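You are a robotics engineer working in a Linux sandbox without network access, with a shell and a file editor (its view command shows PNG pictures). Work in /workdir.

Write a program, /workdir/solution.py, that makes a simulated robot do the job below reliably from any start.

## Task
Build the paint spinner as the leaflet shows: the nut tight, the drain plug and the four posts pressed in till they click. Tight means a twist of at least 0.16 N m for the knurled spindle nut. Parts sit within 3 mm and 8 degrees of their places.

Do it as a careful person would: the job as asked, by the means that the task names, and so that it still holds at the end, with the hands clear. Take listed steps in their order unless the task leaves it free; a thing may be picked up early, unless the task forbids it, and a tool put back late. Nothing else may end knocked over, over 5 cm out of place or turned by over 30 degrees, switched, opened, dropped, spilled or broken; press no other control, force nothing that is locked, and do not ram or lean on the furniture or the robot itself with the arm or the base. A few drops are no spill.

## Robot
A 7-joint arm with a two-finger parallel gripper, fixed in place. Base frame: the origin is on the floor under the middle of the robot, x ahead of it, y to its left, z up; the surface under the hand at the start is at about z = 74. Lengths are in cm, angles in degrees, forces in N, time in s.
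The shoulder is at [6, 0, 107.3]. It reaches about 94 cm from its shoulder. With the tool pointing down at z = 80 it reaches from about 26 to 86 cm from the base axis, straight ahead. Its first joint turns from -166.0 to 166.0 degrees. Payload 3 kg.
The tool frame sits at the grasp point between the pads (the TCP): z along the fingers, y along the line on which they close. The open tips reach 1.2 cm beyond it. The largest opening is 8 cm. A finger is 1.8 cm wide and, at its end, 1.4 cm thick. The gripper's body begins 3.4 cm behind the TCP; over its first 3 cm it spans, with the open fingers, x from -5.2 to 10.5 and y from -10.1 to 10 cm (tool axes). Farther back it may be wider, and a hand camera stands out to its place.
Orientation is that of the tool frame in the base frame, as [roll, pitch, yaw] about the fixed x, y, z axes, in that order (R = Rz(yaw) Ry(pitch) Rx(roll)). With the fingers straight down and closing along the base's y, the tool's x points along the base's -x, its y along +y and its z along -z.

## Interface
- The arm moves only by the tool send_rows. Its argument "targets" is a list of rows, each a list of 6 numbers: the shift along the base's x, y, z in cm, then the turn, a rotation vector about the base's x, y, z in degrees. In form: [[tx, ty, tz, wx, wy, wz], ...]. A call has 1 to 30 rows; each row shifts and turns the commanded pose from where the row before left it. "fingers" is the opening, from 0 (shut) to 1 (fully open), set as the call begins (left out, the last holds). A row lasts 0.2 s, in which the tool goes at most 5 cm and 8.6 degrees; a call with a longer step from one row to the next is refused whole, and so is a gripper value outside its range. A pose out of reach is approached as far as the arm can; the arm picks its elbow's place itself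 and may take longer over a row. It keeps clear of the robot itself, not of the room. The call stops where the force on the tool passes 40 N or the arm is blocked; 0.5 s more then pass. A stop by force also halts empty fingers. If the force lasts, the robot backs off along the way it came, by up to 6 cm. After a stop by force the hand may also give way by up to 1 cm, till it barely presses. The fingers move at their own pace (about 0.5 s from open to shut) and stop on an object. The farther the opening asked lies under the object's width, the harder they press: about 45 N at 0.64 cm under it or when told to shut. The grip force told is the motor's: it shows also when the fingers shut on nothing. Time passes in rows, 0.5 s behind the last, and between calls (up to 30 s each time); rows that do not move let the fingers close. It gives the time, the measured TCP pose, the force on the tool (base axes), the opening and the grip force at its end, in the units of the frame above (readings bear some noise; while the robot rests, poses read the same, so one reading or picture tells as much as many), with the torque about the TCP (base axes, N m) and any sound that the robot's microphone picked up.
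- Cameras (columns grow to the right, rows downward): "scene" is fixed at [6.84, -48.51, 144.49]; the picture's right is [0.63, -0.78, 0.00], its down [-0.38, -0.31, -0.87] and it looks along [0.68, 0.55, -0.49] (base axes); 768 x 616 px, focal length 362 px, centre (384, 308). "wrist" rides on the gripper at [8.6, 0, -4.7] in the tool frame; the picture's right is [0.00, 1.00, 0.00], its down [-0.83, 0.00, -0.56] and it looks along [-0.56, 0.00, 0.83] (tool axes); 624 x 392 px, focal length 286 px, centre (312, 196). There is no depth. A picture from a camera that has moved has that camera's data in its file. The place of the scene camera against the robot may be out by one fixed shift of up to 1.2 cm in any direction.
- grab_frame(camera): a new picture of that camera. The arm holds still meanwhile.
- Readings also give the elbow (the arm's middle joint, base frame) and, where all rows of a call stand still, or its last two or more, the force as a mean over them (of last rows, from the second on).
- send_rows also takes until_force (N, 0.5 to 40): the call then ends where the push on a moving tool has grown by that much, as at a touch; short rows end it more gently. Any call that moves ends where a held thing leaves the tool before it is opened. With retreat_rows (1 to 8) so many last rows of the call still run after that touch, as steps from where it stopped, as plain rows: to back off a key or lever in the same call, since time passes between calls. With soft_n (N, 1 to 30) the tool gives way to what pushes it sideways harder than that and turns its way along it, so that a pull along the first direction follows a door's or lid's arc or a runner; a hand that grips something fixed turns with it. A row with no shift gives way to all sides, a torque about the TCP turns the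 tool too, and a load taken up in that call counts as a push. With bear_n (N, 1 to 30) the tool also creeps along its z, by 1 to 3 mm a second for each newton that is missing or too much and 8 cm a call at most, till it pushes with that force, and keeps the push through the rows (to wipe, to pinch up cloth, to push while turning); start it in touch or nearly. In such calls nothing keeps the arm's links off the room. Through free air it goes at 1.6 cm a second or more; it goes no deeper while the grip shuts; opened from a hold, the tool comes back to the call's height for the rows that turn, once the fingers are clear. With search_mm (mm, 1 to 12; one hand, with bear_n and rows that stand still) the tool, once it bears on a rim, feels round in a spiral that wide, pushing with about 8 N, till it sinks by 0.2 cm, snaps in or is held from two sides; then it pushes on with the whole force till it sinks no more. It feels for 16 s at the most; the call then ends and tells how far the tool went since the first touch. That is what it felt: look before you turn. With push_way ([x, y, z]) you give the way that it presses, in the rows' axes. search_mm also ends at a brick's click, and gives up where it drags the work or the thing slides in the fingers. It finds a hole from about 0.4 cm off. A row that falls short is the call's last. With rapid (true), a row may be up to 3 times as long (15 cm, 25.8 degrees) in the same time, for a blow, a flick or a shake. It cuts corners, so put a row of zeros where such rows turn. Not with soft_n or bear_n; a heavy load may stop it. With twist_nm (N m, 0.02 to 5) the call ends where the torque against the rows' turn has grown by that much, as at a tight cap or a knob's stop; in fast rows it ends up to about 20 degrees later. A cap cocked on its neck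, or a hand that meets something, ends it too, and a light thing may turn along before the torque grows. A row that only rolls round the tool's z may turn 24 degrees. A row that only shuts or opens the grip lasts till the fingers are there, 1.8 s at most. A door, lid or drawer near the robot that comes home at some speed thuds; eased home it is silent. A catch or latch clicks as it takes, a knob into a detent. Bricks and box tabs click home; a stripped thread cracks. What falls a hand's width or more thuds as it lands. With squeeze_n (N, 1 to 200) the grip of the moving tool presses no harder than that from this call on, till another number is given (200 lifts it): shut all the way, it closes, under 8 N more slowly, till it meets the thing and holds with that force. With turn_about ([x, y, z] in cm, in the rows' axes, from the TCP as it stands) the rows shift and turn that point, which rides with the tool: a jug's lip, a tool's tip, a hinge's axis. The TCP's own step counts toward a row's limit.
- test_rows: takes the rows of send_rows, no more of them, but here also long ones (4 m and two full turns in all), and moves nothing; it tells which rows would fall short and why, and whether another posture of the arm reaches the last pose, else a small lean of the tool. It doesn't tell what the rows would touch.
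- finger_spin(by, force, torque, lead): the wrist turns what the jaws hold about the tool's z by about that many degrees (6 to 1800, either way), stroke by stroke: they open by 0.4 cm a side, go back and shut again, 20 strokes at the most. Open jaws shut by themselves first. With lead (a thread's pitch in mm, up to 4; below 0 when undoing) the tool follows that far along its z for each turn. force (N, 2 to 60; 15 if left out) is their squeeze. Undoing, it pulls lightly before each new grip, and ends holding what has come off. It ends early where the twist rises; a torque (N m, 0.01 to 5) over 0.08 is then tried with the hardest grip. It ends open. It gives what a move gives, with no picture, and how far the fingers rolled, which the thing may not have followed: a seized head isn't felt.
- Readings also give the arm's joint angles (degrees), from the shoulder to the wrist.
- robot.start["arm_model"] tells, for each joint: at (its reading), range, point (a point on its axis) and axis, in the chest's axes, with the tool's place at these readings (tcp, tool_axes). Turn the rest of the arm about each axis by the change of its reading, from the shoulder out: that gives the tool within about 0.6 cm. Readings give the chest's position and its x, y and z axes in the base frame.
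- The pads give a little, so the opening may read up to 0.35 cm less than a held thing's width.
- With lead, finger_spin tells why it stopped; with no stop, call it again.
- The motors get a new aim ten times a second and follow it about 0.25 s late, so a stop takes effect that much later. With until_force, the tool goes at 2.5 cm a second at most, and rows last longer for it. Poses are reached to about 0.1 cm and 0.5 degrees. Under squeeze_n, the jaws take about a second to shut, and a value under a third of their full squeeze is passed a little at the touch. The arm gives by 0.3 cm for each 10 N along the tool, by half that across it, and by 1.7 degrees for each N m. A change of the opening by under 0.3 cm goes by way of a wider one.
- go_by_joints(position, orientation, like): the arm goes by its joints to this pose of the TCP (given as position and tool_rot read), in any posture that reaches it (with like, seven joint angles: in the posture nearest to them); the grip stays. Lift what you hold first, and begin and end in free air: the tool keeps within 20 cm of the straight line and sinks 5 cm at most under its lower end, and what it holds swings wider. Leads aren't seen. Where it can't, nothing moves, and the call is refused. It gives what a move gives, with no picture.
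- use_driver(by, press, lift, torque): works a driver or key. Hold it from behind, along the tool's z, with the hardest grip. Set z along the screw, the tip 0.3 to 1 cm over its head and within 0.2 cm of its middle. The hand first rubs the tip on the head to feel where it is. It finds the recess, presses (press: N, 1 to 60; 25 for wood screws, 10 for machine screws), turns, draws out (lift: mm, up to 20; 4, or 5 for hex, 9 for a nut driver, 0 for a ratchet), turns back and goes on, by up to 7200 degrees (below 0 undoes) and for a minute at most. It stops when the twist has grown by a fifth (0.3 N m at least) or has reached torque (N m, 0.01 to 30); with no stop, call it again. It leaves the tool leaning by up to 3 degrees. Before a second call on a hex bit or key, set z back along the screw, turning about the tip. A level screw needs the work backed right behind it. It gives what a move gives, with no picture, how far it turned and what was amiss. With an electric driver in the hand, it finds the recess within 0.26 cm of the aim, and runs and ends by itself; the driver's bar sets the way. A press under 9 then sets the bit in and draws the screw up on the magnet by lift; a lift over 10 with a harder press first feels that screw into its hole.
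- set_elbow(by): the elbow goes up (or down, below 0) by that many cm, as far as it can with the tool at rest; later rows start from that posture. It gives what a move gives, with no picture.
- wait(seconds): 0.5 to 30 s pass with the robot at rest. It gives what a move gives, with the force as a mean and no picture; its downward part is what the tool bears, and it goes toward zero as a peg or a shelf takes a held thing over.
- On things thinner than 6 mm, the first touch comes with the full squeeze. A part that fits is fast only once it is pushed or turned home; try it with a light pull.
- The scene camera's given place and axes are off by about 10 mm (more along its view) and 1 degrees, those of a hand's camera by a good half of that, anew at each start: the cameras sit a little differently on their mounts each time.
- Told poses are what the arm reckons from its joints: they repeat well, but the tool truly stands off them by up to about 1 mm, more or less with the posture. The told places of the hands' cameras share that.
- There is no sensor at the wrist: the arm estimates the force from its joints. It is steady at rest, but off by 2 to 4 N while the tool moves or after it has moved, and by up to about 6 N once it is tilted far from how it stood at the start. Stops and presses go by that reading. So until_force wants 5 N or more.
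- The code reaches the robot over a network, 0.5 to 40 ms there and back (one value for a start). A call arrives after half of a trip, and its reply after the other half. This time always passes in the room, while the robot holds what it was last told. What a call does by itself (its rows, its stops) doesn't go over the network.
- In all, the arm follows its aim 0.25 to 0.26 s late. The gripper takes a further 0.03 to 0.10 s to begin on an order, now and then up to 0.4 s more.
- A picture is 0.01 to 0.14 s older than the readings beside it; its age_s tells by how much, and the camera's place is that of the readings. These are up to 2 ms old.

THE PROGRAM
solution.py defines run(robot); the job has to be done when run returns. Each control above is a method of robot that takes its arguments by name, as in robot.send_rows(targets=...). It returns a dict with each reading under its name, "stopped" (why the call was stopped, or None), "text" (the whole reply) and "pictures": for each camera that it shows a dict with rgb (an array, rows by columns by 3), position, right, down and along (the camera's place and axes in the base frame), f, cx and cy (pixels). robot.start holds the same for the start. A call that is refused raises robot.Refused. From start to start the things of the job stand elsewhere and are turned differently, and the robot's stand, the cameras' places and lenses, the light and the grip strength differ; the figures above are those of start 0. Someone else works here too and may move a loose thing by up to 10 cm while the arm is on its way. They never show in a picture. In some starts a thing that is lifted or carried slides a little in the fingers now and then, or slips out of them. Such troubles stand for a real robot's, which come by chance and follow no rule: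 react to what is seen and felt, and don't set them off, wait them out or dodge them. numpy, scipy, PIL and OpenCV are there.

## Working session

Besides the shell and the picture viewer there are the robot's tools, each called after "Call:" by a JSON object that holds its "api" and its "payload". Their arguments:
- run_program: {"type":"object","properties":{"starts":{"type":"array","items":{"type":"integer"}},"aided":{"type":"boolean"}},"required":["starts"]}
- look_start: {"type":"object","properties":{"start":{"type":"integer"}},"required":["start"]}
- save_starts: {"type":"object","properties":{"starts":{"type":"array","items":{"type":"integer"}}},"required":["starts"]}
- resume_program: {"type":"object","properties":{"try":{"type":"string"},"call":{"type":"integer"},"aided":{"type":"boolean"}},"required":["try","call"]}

Start 0 reads:
clock: 0.0
position: [43.76, 30.97, 106.08]
tool_rot: [180.0, 0.0, -180.0]
force: [0.0, 0.0, 0.0]
torque: [0.0, 0.0, 0.0]
grip_width: 7.99
finger_force: 0.0
joint angles: [38.7, -9.4, 0.6, 130.9, 0.1, 58.4, 39.3]
elbow: [8.3, 1.9, 139.81]
chest position: [0.02, 0.01, 107.3]
chest axes: [[1.0, 0.0, 0.0], [0.0, 1.0, 0.0], [0.0, 0.0, 1.0]]
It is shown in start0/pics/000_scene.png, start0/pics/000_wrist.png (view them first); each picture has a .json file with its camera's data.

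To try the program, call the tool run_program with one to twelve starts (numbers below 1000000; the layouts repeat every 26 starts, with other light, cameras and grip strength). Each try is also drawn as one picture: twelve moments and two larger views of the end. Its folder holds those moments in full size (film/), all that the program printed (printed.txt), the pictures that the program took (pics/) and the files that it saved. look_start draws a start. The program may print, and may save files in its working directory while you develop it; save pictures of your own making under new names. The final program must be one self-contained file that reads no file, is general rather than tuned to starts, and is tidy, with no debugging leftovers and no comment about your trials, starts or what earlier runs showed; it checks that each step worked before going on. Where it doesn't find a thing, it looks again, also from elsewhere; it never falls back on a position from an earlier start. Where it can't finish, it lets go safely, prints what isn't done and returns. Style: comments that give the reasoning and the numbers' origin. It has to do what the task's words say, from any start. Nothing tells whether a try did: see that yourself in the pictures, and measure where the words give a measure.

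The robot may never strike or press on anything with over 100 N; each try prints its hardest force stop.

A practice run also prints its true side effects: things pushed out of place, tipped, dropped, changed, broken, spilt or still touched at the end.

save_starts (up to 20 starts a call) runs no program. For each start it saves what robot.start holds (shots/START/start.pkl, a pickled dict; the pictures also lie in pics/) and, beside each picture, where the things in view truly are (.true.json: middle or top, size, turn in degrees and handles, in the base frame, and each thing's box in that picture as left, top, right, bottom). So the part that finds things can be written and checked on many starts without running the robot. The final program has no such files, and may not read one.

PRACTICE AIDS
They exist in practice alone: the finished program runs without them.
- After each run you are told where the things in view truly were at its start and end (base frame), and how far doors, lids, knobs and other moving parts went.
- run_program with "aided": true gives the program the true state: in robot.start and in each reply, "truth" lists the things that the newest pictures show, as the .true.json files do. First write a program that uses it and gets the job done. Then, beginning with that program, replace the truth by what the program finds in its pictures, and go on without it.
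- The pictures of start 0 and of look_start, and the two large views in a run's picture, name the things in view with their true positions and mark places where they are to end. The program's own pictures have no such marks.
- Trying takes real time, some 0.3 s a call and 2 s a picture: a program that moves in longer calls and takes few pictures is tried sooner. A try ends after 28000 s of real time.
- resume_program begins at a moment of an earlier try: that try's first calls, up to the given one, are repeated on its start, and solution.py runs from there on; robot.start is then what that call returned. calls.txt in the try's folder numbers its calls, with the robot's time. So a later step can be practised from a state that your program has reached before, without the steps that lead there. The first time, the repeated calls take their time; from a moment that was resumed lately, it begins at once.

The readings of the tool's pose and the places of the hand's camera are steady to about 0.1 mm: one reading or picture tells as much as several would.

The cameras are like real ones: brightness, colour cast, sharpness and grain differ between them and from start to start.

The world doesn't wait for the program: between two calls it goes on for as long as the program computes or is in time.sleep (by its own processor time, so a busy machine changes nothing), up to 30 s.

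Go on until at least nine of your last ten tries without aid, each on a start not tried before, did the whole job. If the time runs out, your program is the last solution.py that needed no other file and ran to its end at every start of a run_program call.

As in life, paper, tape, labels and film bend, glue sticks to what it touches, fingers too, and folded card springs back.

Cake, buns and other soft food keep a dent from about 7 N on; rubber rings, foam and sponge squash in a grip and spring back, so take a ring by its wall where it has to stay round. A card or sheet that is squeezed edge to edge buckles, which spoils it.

```bash
cd /workdir; ls -laR . | head -50; cat start0/pics/*.json; nproc; free -g; python -c "import cv2,scipy,numpy;print(cv2.__version__,scipy.__version__,numpy.__version__)"
```

```text
.:
total 16
drwxr-xr-x  4 agent agent 4096 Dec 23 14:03 .
drwxr-xr-x 22 root  root  4096 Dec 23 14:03 ..
drwxr-xr-x  2 agent agent 4096 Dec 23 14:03 pics
drwxr-xr-x  3 agent agent 4096 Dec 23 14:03 start0

./pics:
total 8
drwxr-xr-x 2 agent agent 4096 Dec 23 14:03 .
drwxr-xr-x 4 agent agent 4096 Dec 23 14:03 ..

./start0:
total 12
drwxr-xr-x 3 agent agent 4096 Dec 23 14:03 .
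drwxr-xr-x 4 agent agent 4096 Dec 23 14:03 ..
drwxr-xr-x 2 agent agent 4096 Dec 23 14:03 pics

./start0/pics:
total 920
drwxr-xr-x 2 agent agent   4096 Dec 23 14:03 .
drwxr-xr-x 3 agent agent   4096 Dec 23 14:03 ..
-rw-r--r-- 1 agent agent    196 Jan  1  1970 000_scene.json
-rw-r--r-- 1 agent agent 591258 Jan  1  1970 000_scene.png
-rw-r--r-- 1 agent agent    195 Jan  1  1970 000_wrist.json
-rw-r--r-- 1 agent agent 328909 Jan  1  1970 000_wrist.png
{"position": [6.84, -48.51, 144.49], "right": [0.6303, -0.7763, 0.0], "down": [-0.3785, -0.3073, -0.8731], "along": [0.6778, 0.5503, -0.4876], "f": 362.3, "cx": 384.0, "cy": 308.0, "age_s": 0.037}{"position": [35.17, 30.96, 110.79], "right": [0.0003, 1.0, -0.0003], "down": [0.8262, -0.0001, 0.5633], "along": [0.5633, -0.0005, -0.8262], "f": 286.3, "cx": 312.0, "cy": 196.0, "age_s": 0.019}2
               total        used        free      shared  buff/cache   available
Mem:               3           0           3           0           0           3
Swap:              0           0           0
4.12.0 1.16.1 2.3.5
```

View /workdir/start0/pics/000_scene.png

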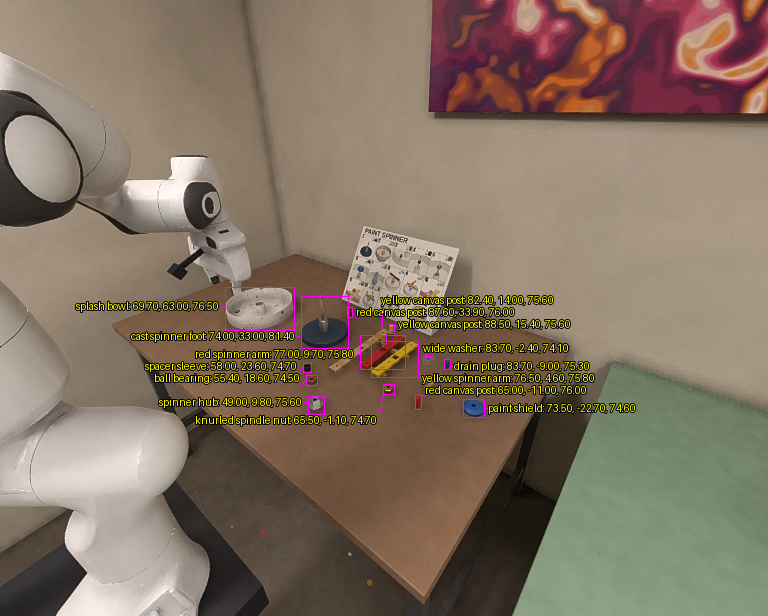

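View /workdir/start0/pics/000_wrist.png

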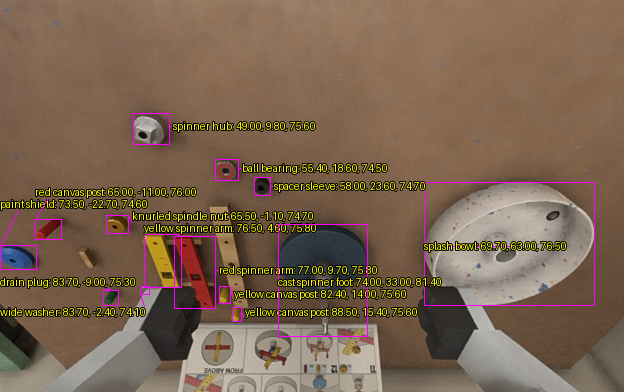

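Call:
{"api": "save_starts", "payload": {"starts": [0,1,2,3,4,5,6,7,8,9,10,11,12,13,14,15,16,17,18,19]}}

```text
shots/0: start.pkl, pics/000_scene.true.json, pics/000_wrist.true.json
shots/1: start.pkl, pics/000_scene.true.json, pics/000_wrist.true.json
shots/2: start.pkl, pics/000_scene.true.json, pics/000_wrist.true.json
shots/3: start.pkl, pics/000_scene.true.json, pics/000_wrist.true.json
shots/4: start.pkl, pics/000_scene.true.json, pics/000_wrist.true.json
shots/5: start.pkl, pics/000_scene.true.json, pics/000_wrist.true.json
shots/6: start.pkl, pics/000_scene.true.json, pics/000_wrist.true.json
shots/7: start.pkl, pics/000_scene.true.json, pics/000_wrist.true.json
shots/8: start.pkl, pics/000_scene.true.json, pics/000_wrist.true.json
shots/9: start.pkl, pics/000_scene.true.json, pics/000_wrist.true.json
shots/10: start.pkl, pics/000_scene.true.json, pics/000_wrist.true.json
shots/11: start.pkl, pics/000_scene.true.json, pics/000_wrist.true.json
shots/12: start.pkl, pics/000_scene.true.json, pics/000_wrist.true.json
shots/13: start.pkl, pics/000_scene.true.json, pics/000_wrist.true.json
shots/14: start.pkl, pics/000_scene.true.json, pics/000_wrist.true.json
shots/15: start.pkl, pics/000_scene.true.json, pics/000_wrist.true.json
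shots/16: start.pkl, pics/000_scene.true.json, pics/000_wrist.true.json
shots/17: start.pkl, pics/000_scene.true.json, pics/000_wrist.true.json
shots/18: start.pkl, pics/000_scene.true.json, pics/000_wrist.true.json
shots/19: start.pkl, pics/000_scene.true.json, pics/000_wrist.true.json
```

Call:
{"api": "save_starts", "payload": {"starts": [20,21,22,23,24,25]}}

```text
shots/20: start.pkl, pics/000_scene.true.json, pics/000_wrist.true.json
shots/21: start.pkl, pics/000_scene.true.json, pics/000_wrist.true.json
shots/22: start.pkl, pics/000_scene.true.json, pics/000_wrist.true.json
shots/23: start.pkl, pics/000_scene.true.json, pics/000_wrist.true.json
shots/24: start.pkl, pics/000_scene.true.json, pics/000_wrist.true.json
shots/25: start.pkl, pics/000_scene.true.json, pics/000_wrist.true.json
```

```bash
cd /workdir; ls shots/0 shots/0/pics; cat shots/0/pics/000_scene.true.json; echo; python -c "
import pickle
s=pickle.load(open('shots/0/start.pkl','rb'))
for k,v in s.items():
    if k!='pictures': print(k,':',v)
    else:
        for c,p in v.items(): print(c,{a:(b.shape if a=='rgb' else b) for a,b in p.items()})
"
```

```text
shots/0:
pics
start.pkl

shots/0/pics:
000_scene.json
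000_scene.png
000_scene.true.json
000_wrist.json
000_wrist.png
000_wrist.true.json
{"time_s": 0.0, "things": [{"name": "splash bowl", "centre": [69.7, 63.0, 76.5], "size": [24.0, 24.0, 5.0], "yaw": -144.0, "tilt": 0, "foot_top_z": [74.0, 79.0], "box": [225, 287, 294, 330]}, {"name": "spacer sleeve", "centre": [58.0, 23.6, 74.7], "size": [2.2, 2.2, 1.5], "yaw": 122.0, "tilt": 0, "foot_top_z": [74.0, 75.5], "box": [303, 363, 311, 372]}, {"name": "ball bearing", "centre": [55.4, 18.6, 74.5], "size": [3.0, 3.0, 1.0], "yaw": 81.0, "tilt": 0, "foot_top_z": [74.0, 75.0], "box": [306, 375, 317, 385]}, {"name": "paint shield", "centre": [73.5, -22.7, 74.6], "size": [5.4, 5.4, 1.3], "yaw": -83.0, "tilt": 0, "foot_top_z": [74.0, 75.3], "box": [463, 399, 484, 417]}, {"name": "spinner hub", "centre": [49.0, 9.8, 75.6], "size": [3.8, 3.8, 3.2], "yaw": -113.0, "tilt": 0, "foot_top_z": [74.0, 77.1], "box": [308, 396, 324, 414]}, {"name": "wide washer", "centre": [83.7, -2.4, 74.1], "size": [2.8, 2.8, 0.2], "yaw": -55.0, "tilt": 0, "foot_top_z": [74.0, 74.2], "box": [423, 356, 433, 363]}, {"name": "red spinner arm", "centre": [77.0, 9.7, 75.8], "size": [19.0, 2.8, 0.8], "yaw": 1.0, "tilt": 0, "foot_top_z": [75.4, 76.2], "box": [360, 335, 405, 369]}, {"name": "yellow spinner arm", "centre": [76.5, 4.6, 75.8], "size": [19.0, 2.8, 0.8], "yaw": -2.0, "tilt": 0, "foot_top_z": [75.4, 76.2], "box": [371, 341, 418, 377]}, {"name": "drain plug", "centre": [83.7, -9.0, 75.3], "size": [1.6, 1.6, 2.7], "yaw": -135.0, "tilt": 0, "foot_top_z": [74.0, 76.7], "box": [444, 359, 450, 369]}, {"name": "red canvas post", "centre": [65.0, -11.0, 76.0], "size": [1.5, 1.5, 4.1], "yaw": -34.0, "tilt": 0, "foot_top_z": [74.0, 78.1], "box": [415, 395, 421, 409]}, {"name": "red canvas post", "centre": [87.6, 33.9,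 76.0], "size": [1.5, 1.5, 4.1], "yaw": 36.0, "tilt": 0, "foot_top_z": [74.0, 78.1], "box": [347, 307, 352, 317]}, {"name": "yellow canvas post", "centre": [88.5, 15.4, 75.6], "size": [1.5, 1.5, 3.3], "yaw": 41.0, "tilt": 0, "foot_top_z": [74.0, 77.3], "box": [389, 324, 394, 333]}, {"name": "yellow canvas post", "centre": [82.4, 14.0, 75.6], "size": [1.5, 1.5, 3.3], "yaw": 73.0, "tilt": 0, "foot_top_z": [74.0, 77.3], "box": [381, 333, 386, 343]}, {"name": "knurled spindle nut", "centre": [65.5, -1.1, 74.7], "size": [2.8, 2.8, 1.4], "yaw": -122.0, "tilt": 0, "foot_top_z": [74.0, 75.4], "box": [383, 384, 394, 394]}, {"name": "cast spinner foot", "centre": [74.0, 33.0, 81.4], "size": [16.0, 16.0, 14.9], "yaw": -90.0, "tilt": 0, "foot_top_z": [74.0, 88.9], "box": [301, 296, 348, 348]}]}
stopped : None
text : clock: 0.0
position: [43.76, 30.97, 106.08]
tool_rot: [180.0, 0.0, -180.0]
force: [0.0, 0.0, 0.0]
torque: [0.0, 0.0, 0.0]
grip_width: 7.99
finger_force: 0.0
joint angles: [38.7, -9.4, 0.6, 130.9, 0.1, 58.4, 39.3]
elbow: [8.3, 1.9, 139.81]
chest position: [0.02, 0.01, 107.3]
chest axes: [[1.0, 0.0, 0.0], [0.0, 1.0, 0.0], [0.0, 0.0, 1.0]]
clock : 0.0
position : [43.76, 30.97, 106.08]
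tool_rot : [180.0, 0.0, -180.0]
force : [0.0, 0.0, 0.0]
torque : [0.0, 0.0, 0.0]
grip_width : 7.99
finger_force : 0.0
joint angles : [38.7, -9.4, 0.6, 130.9, 0.1, 58.4, 39.3]
elbow : [8.3, 1.9, 139.81]
chest position : [0.02, 0.01, 107.3]
chest axes : [[1.0, 0.0, 0.0], [0.0, 1.0, 0.0], [0.0, 0.0, 1.0]]
scene {'position': array([  6.84, -48.51, 144.49]), 'right': array([ 0.6303, -0.7763,  0.    ]), 'down': array([-0.3785, -0.3073, -0.8731]), 'along': array([ 0.6778,  0.5503, -0.4876]), 'f': 362.3, 'cx': 384.0, 'cy': 308.0, 'age_s': 0.037, 'rgb': (616, 768, 3)}
wrist {'position': array([ 35.17,  30.96, 110.79]), 'right': array([ 3.e-04,  1.e+00, -3.e-04]), 'down': array([ 8.262e-01, -1.000e-04,  5.633e-01]), 'along': array([ 5.633e-01, -5.000e-04, -8.262e-01]), 'f': 286.3, 'cx': 312.0, 'cy': 196.0, 'age_s': 0.019, 'rgb': (392, 624, 3)}
arm_model : {'at': [38.72, -9.39, 0.62, 130.91, 0.13, 58.44, 39.3], 'range': [[-164.0, 164.0], [-99.0, 99.0], [-164.0, 164.0], [6.0, 174.0], [-164.0, 164.0], [-33.0, 179.0], [-209.0, 119.0]], 'point': [[6.0, 0.0, 0.0], [6.0, 0.0, 0.0], [1.98, -3.22, 31.18], [8.27, 1.94, 32.52], [36.94, 25.4, 19.48], [36.94, 25.4, 19.48], [43.76, 30.98, 8.78]], 'axis': [[0.0, 0.0, 1.0], [-0.6256, 0.7802, 0.0], [-0.1272, -0.102, 0.9866], [-0.6339, 0.7734, -0.0018], [0.6599, 0.5396, -0.5228], [-0.633, 0.7742, 0.0001], [0.0004, 0.0005, -1.0]], 'slides': [False, False, False, False, False, False, False], 'tcp': [43.76, 30.98, -1.22], 'tool_axes': [[-1.0, 0.0005, -0.0004], [0.0005, 1.0, 0.0005], [0.0004, 0.0005, -1.0]]}
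```

View /workdir/shots/0/pics/000_wrist.png

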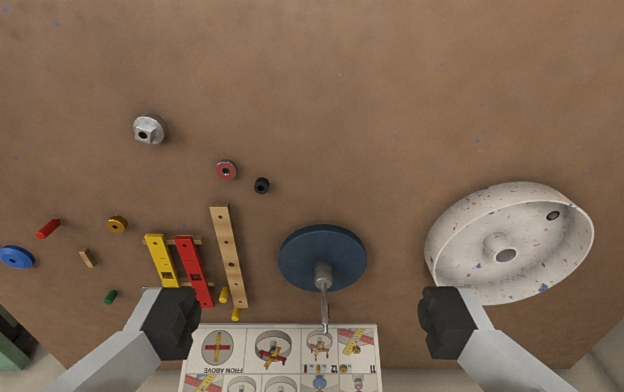

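```bash
cd /workdir; mkdir -p tmp; cat > tmp/sheet.py <<'E'
import sys,cv2,numpy as np
def sheet(files,cols,out,scale=1):
    ims=[cv2.imread(f) for f in files]
    ims=[cv2.resize(i,None,fx=scale,fy=scale,interpolation=cv2.INTER_CUBIC if scale>1 else cv2.INTER_AREA) for i in ims]
    h=max(i.shape[0] for i in ims);w=max(i.shape[1] for i in ims)
    rows=(len(ims)+cols-1)//cols
    S=np.zeros((rows*h,cols*w,3),np.uint8)
    for k,i in enumerate(ims):
        cv2.putText(i,'/'.join(files[k].split('/')[-3:]),(3,12),0,0.4,(0,255,0),1)
        S[k//cols*h:k//cols*h+i.shape[0],k%cols*w:k%cols*w+i.shape[1]]=i
    cv2.imwrite(out,S)
if __name__=='__main__':
    sheet(sys.argv[4:],int(sys.argv[2]),sys.argv[1],float(sys.argv[3]))
E
python tmp/sheet.py tmp/a.png 3 1 $(for i in 1 2 3 4 5 6 7 8 9 10 11 12; do echo shots/$i/pics/000_wrist.png; done)
python tmp/sheet.py tmp/b.png 3 0.8 $(for i in 1 2 3 4 5 6 7 8 9; do echo shots/$i/pics/000_scene.png; done)
python - <<'E'
import json,pickle,numpy as np
for i in range(26):
    s=pickle.load(open(f'shots/{i}/start.pkl','rb'))
    T={}
    for c in ('scene','wrist'):
        for t in json.load(open(f'shots/{i}/pics/000_{c}.true.json'))['things']:
            T[(t['name'],tuple(t['centre']))]=t
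    print(i,s['position'],s['tool_rot'],s['pictures']['scene']['position'],s['pictures']['wrist']['f'],len(T))
    if i<5:
        for t in T.values(): print('    ',t['name'],t['centre'],t['size'],t['yaw'],t['tilt'],t['foot_top_z'])
E
```

```text
0 [43.76, 30.97, 106.08] [180.0, 0.0, -180.0] [  6.84 -48.51 144.49] 286.3 15
     splash bowl [69.7, 63.0, 76.5] [24.0, 24.0, 5.0] -144.0 0 [74.0, 79.0]
     spacer sleeve [58.0, 23.6, 74.7] [2.2, 2.2, 1.5] 122.0 0 [74.0, 75.5]
     ball bearing [55.4, 18.6, 74.5] [3.0, 3.0, 1.0] 81.0 0 [74.0, 75.0]
     paint shield [73.5, -22.7, 74.6] [5.4, 5.4, 1.3] -83.0 0 [74.0, 75.3]
     spinner hub [49.0, 9.8, 75.6] [3.8, 3.8, 3.2] -113.0 0 [74.0, 77.1]
     wide washer [83.7, -2.4, 74.1] [2.8, 2.8, 0.2] -55.0 0 [74.0, 74.2]
     red spinner arm [77.0, 9.7, 75.8] [19.0, 2.8, 0.8] 1.0 0 [75.4, 76.2]
     yellow spinner arm [76.5, 4.6, 75.8] [19.0, 2.8, 0.8] -2.0 0 [75.4, 76.2]
     drain plug [83.7, -9.0, 75.3] [1.6, 1.6, 2.7] -135.0 0 [74.0, 76.7]
     red canvas post [65.0, -11.0, 76.0] [1.5, 1.5, 4.1] -34.0 0 [74.0, 78.1]
     red canvas post [87.6, 33.9, 76.0] [1.5, 1.5, 4.1] 36.0 0 [74.0, 78.1]
     yellow canvas post [88.5, 15.4, 75.6] [1.5, 1.5, 3.3] 41.0 0 [74.0, 77.3]
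     yellow canvas post [82.4, 14.0, 75.6] [1.5, 1.5, 3.3] 73.0 0 [74.0, 77.3]
     knurled spindle nut [65.5, -1.1, 74.7] [2.8, 2.8, 1.4] -122.0 0 [74.0, 75.4]
     cast spinner foot [74.0, 33.0, 81.4] [16.0, 16.0, 14.9] -90.0 0 [74.0, 88.9]
1 [1.48, 41.25, 102.97] [-179.9, -0.1, 180.0] [ 40.29 -47.49 144.83] 286.3 14
     splash bowl [11.8, 80.3, 76.5] [24.0, 24.0, 5.0] -48.0 0 [74.0, 79.0]
     spacer sleeve [70.0, 36.5, 74.7] [2.2, 2.2, 1.5] 96.0 0 [74.0, 75.5]
     ball bearing [51.8, 51.0, 74.5] [3.0, 3.0, 1.0] -146.0 0 [74.0, 75.0]
     paint shield [66.0, 15.2, 74.6] [5.4, 5.4, 1.3] -123.0 0 [74.0, 75.3]
     spinner hub [47.8, 29.3, 75.6] [3.8, 3.8, 3.2] 146.0 0 [74.0, 77.1]
     wide washer [66.3, 25.9, 74.1] [2.8, 2.8, 0.2] -49.0 0 [74.0, 74.2]
     red spinner arm [58.4, 43.2, 75.8] [19.0, 2.8, 0.8] 46.0 0 [75.4, 76.2]
     yellow spinner arm [65.6, 43.0, 75.8] [19.0, 2.8, 0.8] 44.0 0 [75.4, 76.2]
     drain plug [35.7, 34.2, 75.3] [1.6, 1.6, 2.7] 90.0 0 [74.0, 76.7]
     red canvas post [23.2, 65.7, 76.0] [1.5, 1.5, 4.1] -134.0 0 [74.0, 78.1]
     red canvas post [57.1, 47.3, 74.7] [1.5, 1.5, 4.1] -123.0 90 [73.7, 75.8]
     yellow canvas post [29.9, 63.9, 75.6] [1.5, 1.5, 3.3] -99.0 0 [74.0, 77.3]
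     yellow canvas post [85.6, 34.4, 75.6] [1.5, 1.5, 3.3] 23.0 0 [74.0, 77.3]
     knurled spindle nut [56.0, 14.6, 74.7] [2.8, 2.8, 1.4] 121.0 0 [74.0, 75.4]
2 [48.05, 6.66, 103.79] [180.0, 0.0, 179.9] [ 23.95  48.74 128.4 ] 286.3 15
     splash bowl [70.5, 52.8, 76.5] [24.0, 24.0, 5.0] 58.0 0 [74.0, 79.0]
     spacer sleeve [39.2, -5.5, 74.7] [2.2, 2.2, 1.5] 20.0 0 [74.0, 75.5]
     ball bearing [52.1, -28.8, 74.5] [3.0, 3.0, 1.0] 89.0 0 [74.0, 75.0]
     paint shield [85.4, -20.0, 74.6] [5.4, 5.4, 1.3] 43.0 0 [74.0, 75.3]
     spinner hub [70.4, -38.8, 75.6] [3.8, 3.8, 3.2] -89.0 0 [74.0, 77.1]
     wide washer [76.4, -22.3, 74.1] [2.8, 2.8, 0.2] -98.0 0 [74.0, 74.2]
     red spinner arm [71.3, -6.0, 75.8] [19.0, 2.8, 0.8] -3.0 0 [75.4, 76.2]
     yellow spinner arm [68.6, -13.4, 75.5] [19.0, 2.8, 0.8] 6.0 29 [74.0, 77.1]
     drain plug [59.7, -1.0, 75.3] [1.6, 1.6, 2.7] -29.0 0 [74.0, 76.7]
     red canvas post [54.9, 15.0, 76.0] [1.5, 1.5, 4.1] 138.0 0 [74.0, 78.1]
     red canvas post [43.0, 0.1, 76.0] [1.5, 1.5, 4.1] 61.0 0 [74.0, 78.1]
     yellow canvas post [41.5, 9.0, 75.6] [1.5, 1.5, 3.3] -77.0 0 [74.0, 77.3]
     yellow canvas post [54.8, 1.6, 74.7] [1.5, 1.5, 3.3] -86.0 90 [73.7, 75.8]
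     knurled spindle nut [62.4, -22.5, 74.7] [2.8, 2.8, 1.4] -84.0 0 [74.0, 75.4]
     cast spinner foot [69.0, 18.0, 81.4] [16.0, 16.0, 14.9] -90.0 0 [74.0, 88.9]
3 [44.54, -19.16, 101.88] [-179.9, -0.2, -179.9] [ 40.04  63.48 143.56] 286.3 14
     splash bowl [61.9, 51.6, 76.5] [24.0, 24.0, 5.0] -82.0 0 [74.0, 79.0]
     spacer sleeve [39.0, -4.5, 74.7] [2.2, 2.2, 1.5] 175.0 0 [74.0, 75.5]
     ball bearing [44.3, -20.6, 74.5] [3.0, 3.0, 1.0] -81.0 0 [74.0, 75.0]
     paint shield [76.9, -31.5, 74.6] [5.4, 5.4, 1.3] 166.0 0 [74.0, 75.3]
     spinner hub [44.8, -1.8, 75.6] [3.8, 3.8, 3.2] 96.0 0 [74.0, 77.1]
     wide washer [79.3, -23.3, 74.1] [2.8, 2.8, 0.2] -107.0 0 [74.0, 74.2]
     red spinner arm [71.2, -4.5, 75.8] [19.0, 2.8, 0.8] 9.0 0 [75.4, 76.2]
     yellow spinner arm [74.1, -11.7, 75.8] [19.0, 2.8, 0.8] 5.0 5 [74.6, 76.9]
     drain plug [85.8, -0.7, 75.3] [1.6, 1.6, 2.7] -111.0 0 [74.0, 76.7]
     red canvas post [73.4, -22.2, 76.0] [1.5, 1.5, 4.1] 102.0 0 [74.0, 78.1]
     red canvas post [82.3, 9.4, 76.0] [1.5, 1.5, 4.1] 6.0 0 [74.0, 78.1]
     yellow canvas post [53.3, 30.1, 75.6] [1.5, 1.5, 3.3] -81.0 0 [74.0, 77.3]
     yellow canvas post [93.3, -15.0, 75.6] [1.5, 1.5, 3.3] -96.0 0 [74.0, 77.3]
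     knurled spindle nut [63.4, -17.7, 74.7] [2.8, 2.8, 1.4] -9.0 0 [74.0, 75.4]
4 [41.9, -24.5, 106.34] [179.9, 0.0, 179.9] [ 22.84  63.44 143.76] 286.3 14
     splash bowl [69.2, 46.0, 76.5] [24.0, 24.0, 5.0] -10.0 0 [74.0, 79.0]
     spacer sleeve [49.0, 13.2, 74.7] [2.2, 2.2, 1.5] -162.0 0 [74.0, 75.5]
     ball bearing [78.2, -25.7, 74.5] [3.0, 3.0, 1.0] -106.0 0 [74.0, 75.0]
     paint shield [91.7, -12.5, 74.6] [5.4, 5.4, 1.3] -85.0 0 [74.0, 75.3]
     spinner hub [52.4, -6.5, 75.6] [3.8, 3.8, 3.2] 40.0 0 [74.0, 77.1]
     wide washer [60.7, -28.4, 74.1] [2.8, 2.8, 0.2] -119.0 0 [74.0, 74.2]
     red spinner arm [70.5, -4.5, 75.8] [19.0, 2.8, 0.8] 6.0 0 [75.4, 76.2]
     yellow spinner arm [71.0, -13.8, 75.2] [19.0, 2.8, 0.8] 0.0 38 [74.0, 76.4]
     drain plug [80.1, -20.8, 75.3] [1.6, 1.6, 2.7] -67.0 0 [74.0, 76.7]
     red canvas post [42.3, -12.2, 76.0] [1.5, 1.5, 4.1] 173.0 0 [74.0, 78.1]
     red canvas post [82.5, 20.2, 76.0] [1.5, 1.5, 4.1] -73.0 0 [74.0, 78.1]
     yellow canvas post [65.7, 5.0, 75.6] [1.5, 1.5, 3.3] -6.0 0 [74.0, 77.3]
     yellow canvas post [85.4, 7.8, 75.6] [1.5, 1.5, 3.3] -177.0 0 [74.0, 77.3]
     knurled spindle nut [60.4, 4.4, 74.7] [2.8, 2.8, 1.4] -99.0 0 [74.0, 75.4]
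5 [45.24, -22.09, 107.35] [180.0, -0.1, -179.8] [  6.64 -50.53 143.72] 286.3 15
6 [46.73, -18.74, 102.77] [180.0, 0.1, -179.9] [ 23.53  63.33 128.32] 286.3 14
7 [40.26, -10.04, 99.31] [-180.0, 0.0, 179.9] [  7.2   49.59 128.28] 286.3 14
8 [44.43, 33.92, 108.4] [-180.0, 0.0, 180.0] [  6.53 -48.28 144.37] 286.3 15
9 [50.35, 16.54, 104.16] [-180.0, 0.0, 180.0] [ 22.32  63.99 143.32] 286.3 14
10 [41.69, -2.7, 101.61] [-180.0, 0.0, 180.0] [  7.08  49.16 144.3 ] 286.3 14
11 [40.27, 27.09, 98.64] [180.0, 0.0, -180.0] [ 23.47 -48.32 128.27] 286.3 15
12 [37.59, -12.0, 99.9] [180.0, 0.0, -180.0] [ 41.14 -63.5  127.86] 286.3 14
13 [8.7, 44.29, 99.66] [-180.0, 0.0, -180.0] [ 39.45  63.95 143.37] 286.3 14
14 [35.41, -24.55, 107.95] [179.9, -0.1, 179.9] [ 39.58  63.32 143.73] 286.3 14
15 [44.87, -10.29, 101.64] [180.0, 0.0, 179.9] [ 22.47  63.39 127.69] 286.3 14
16 [36.83, -31.58, 101.96] [-180.0, 0.0, -180.0] [ 40.64  62.44 129.2 ] 286.3 14
17 [47.05, -16.95, 101.73] [-180.0, -0.1, -180.0] [  6.07 -63.23 128.07] 286.3 15
18 [52.68, -8.77, 99.3] [-180.0, 0.0, -180.0] [  6.6   63.45 128.27] 286.3 15
19 [42.15, -24.05, 103.69] [-180.0, 0.0, 180.0] [ 23.02  62.6  129.09] 286.3 15
20 [46.21, -5.31, 105.17] [-180.0, 0.0, -180.0] [ 23.72  64.15 127.9 ] 286.3 14
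21 [39.5, 11.04, 109.04] [180.0, 0.0, -180.0] [ 22.84 -62.92 144.29] 286.3 14
22 [31.69, -32.91, 103.69] [180.0, 0.0, -180.0] [  6.94  48.38 128.85] 286.3 14
23 [34.01, -17.94, 105.78] [-180.0, 0.0, 180.0] [  6.77  48.86 128.1 ] 286.3 14
24 [22.0, 37.26, 102.25] [180.0, 0.0, 179.9] [ 39.69  63.89 127.36] 286.3 14
25 [33.23, 38.04, 107.32] [180.0, 0.0, 180.0] [ 22.21 -47.66 144.47] 286.3 15
```

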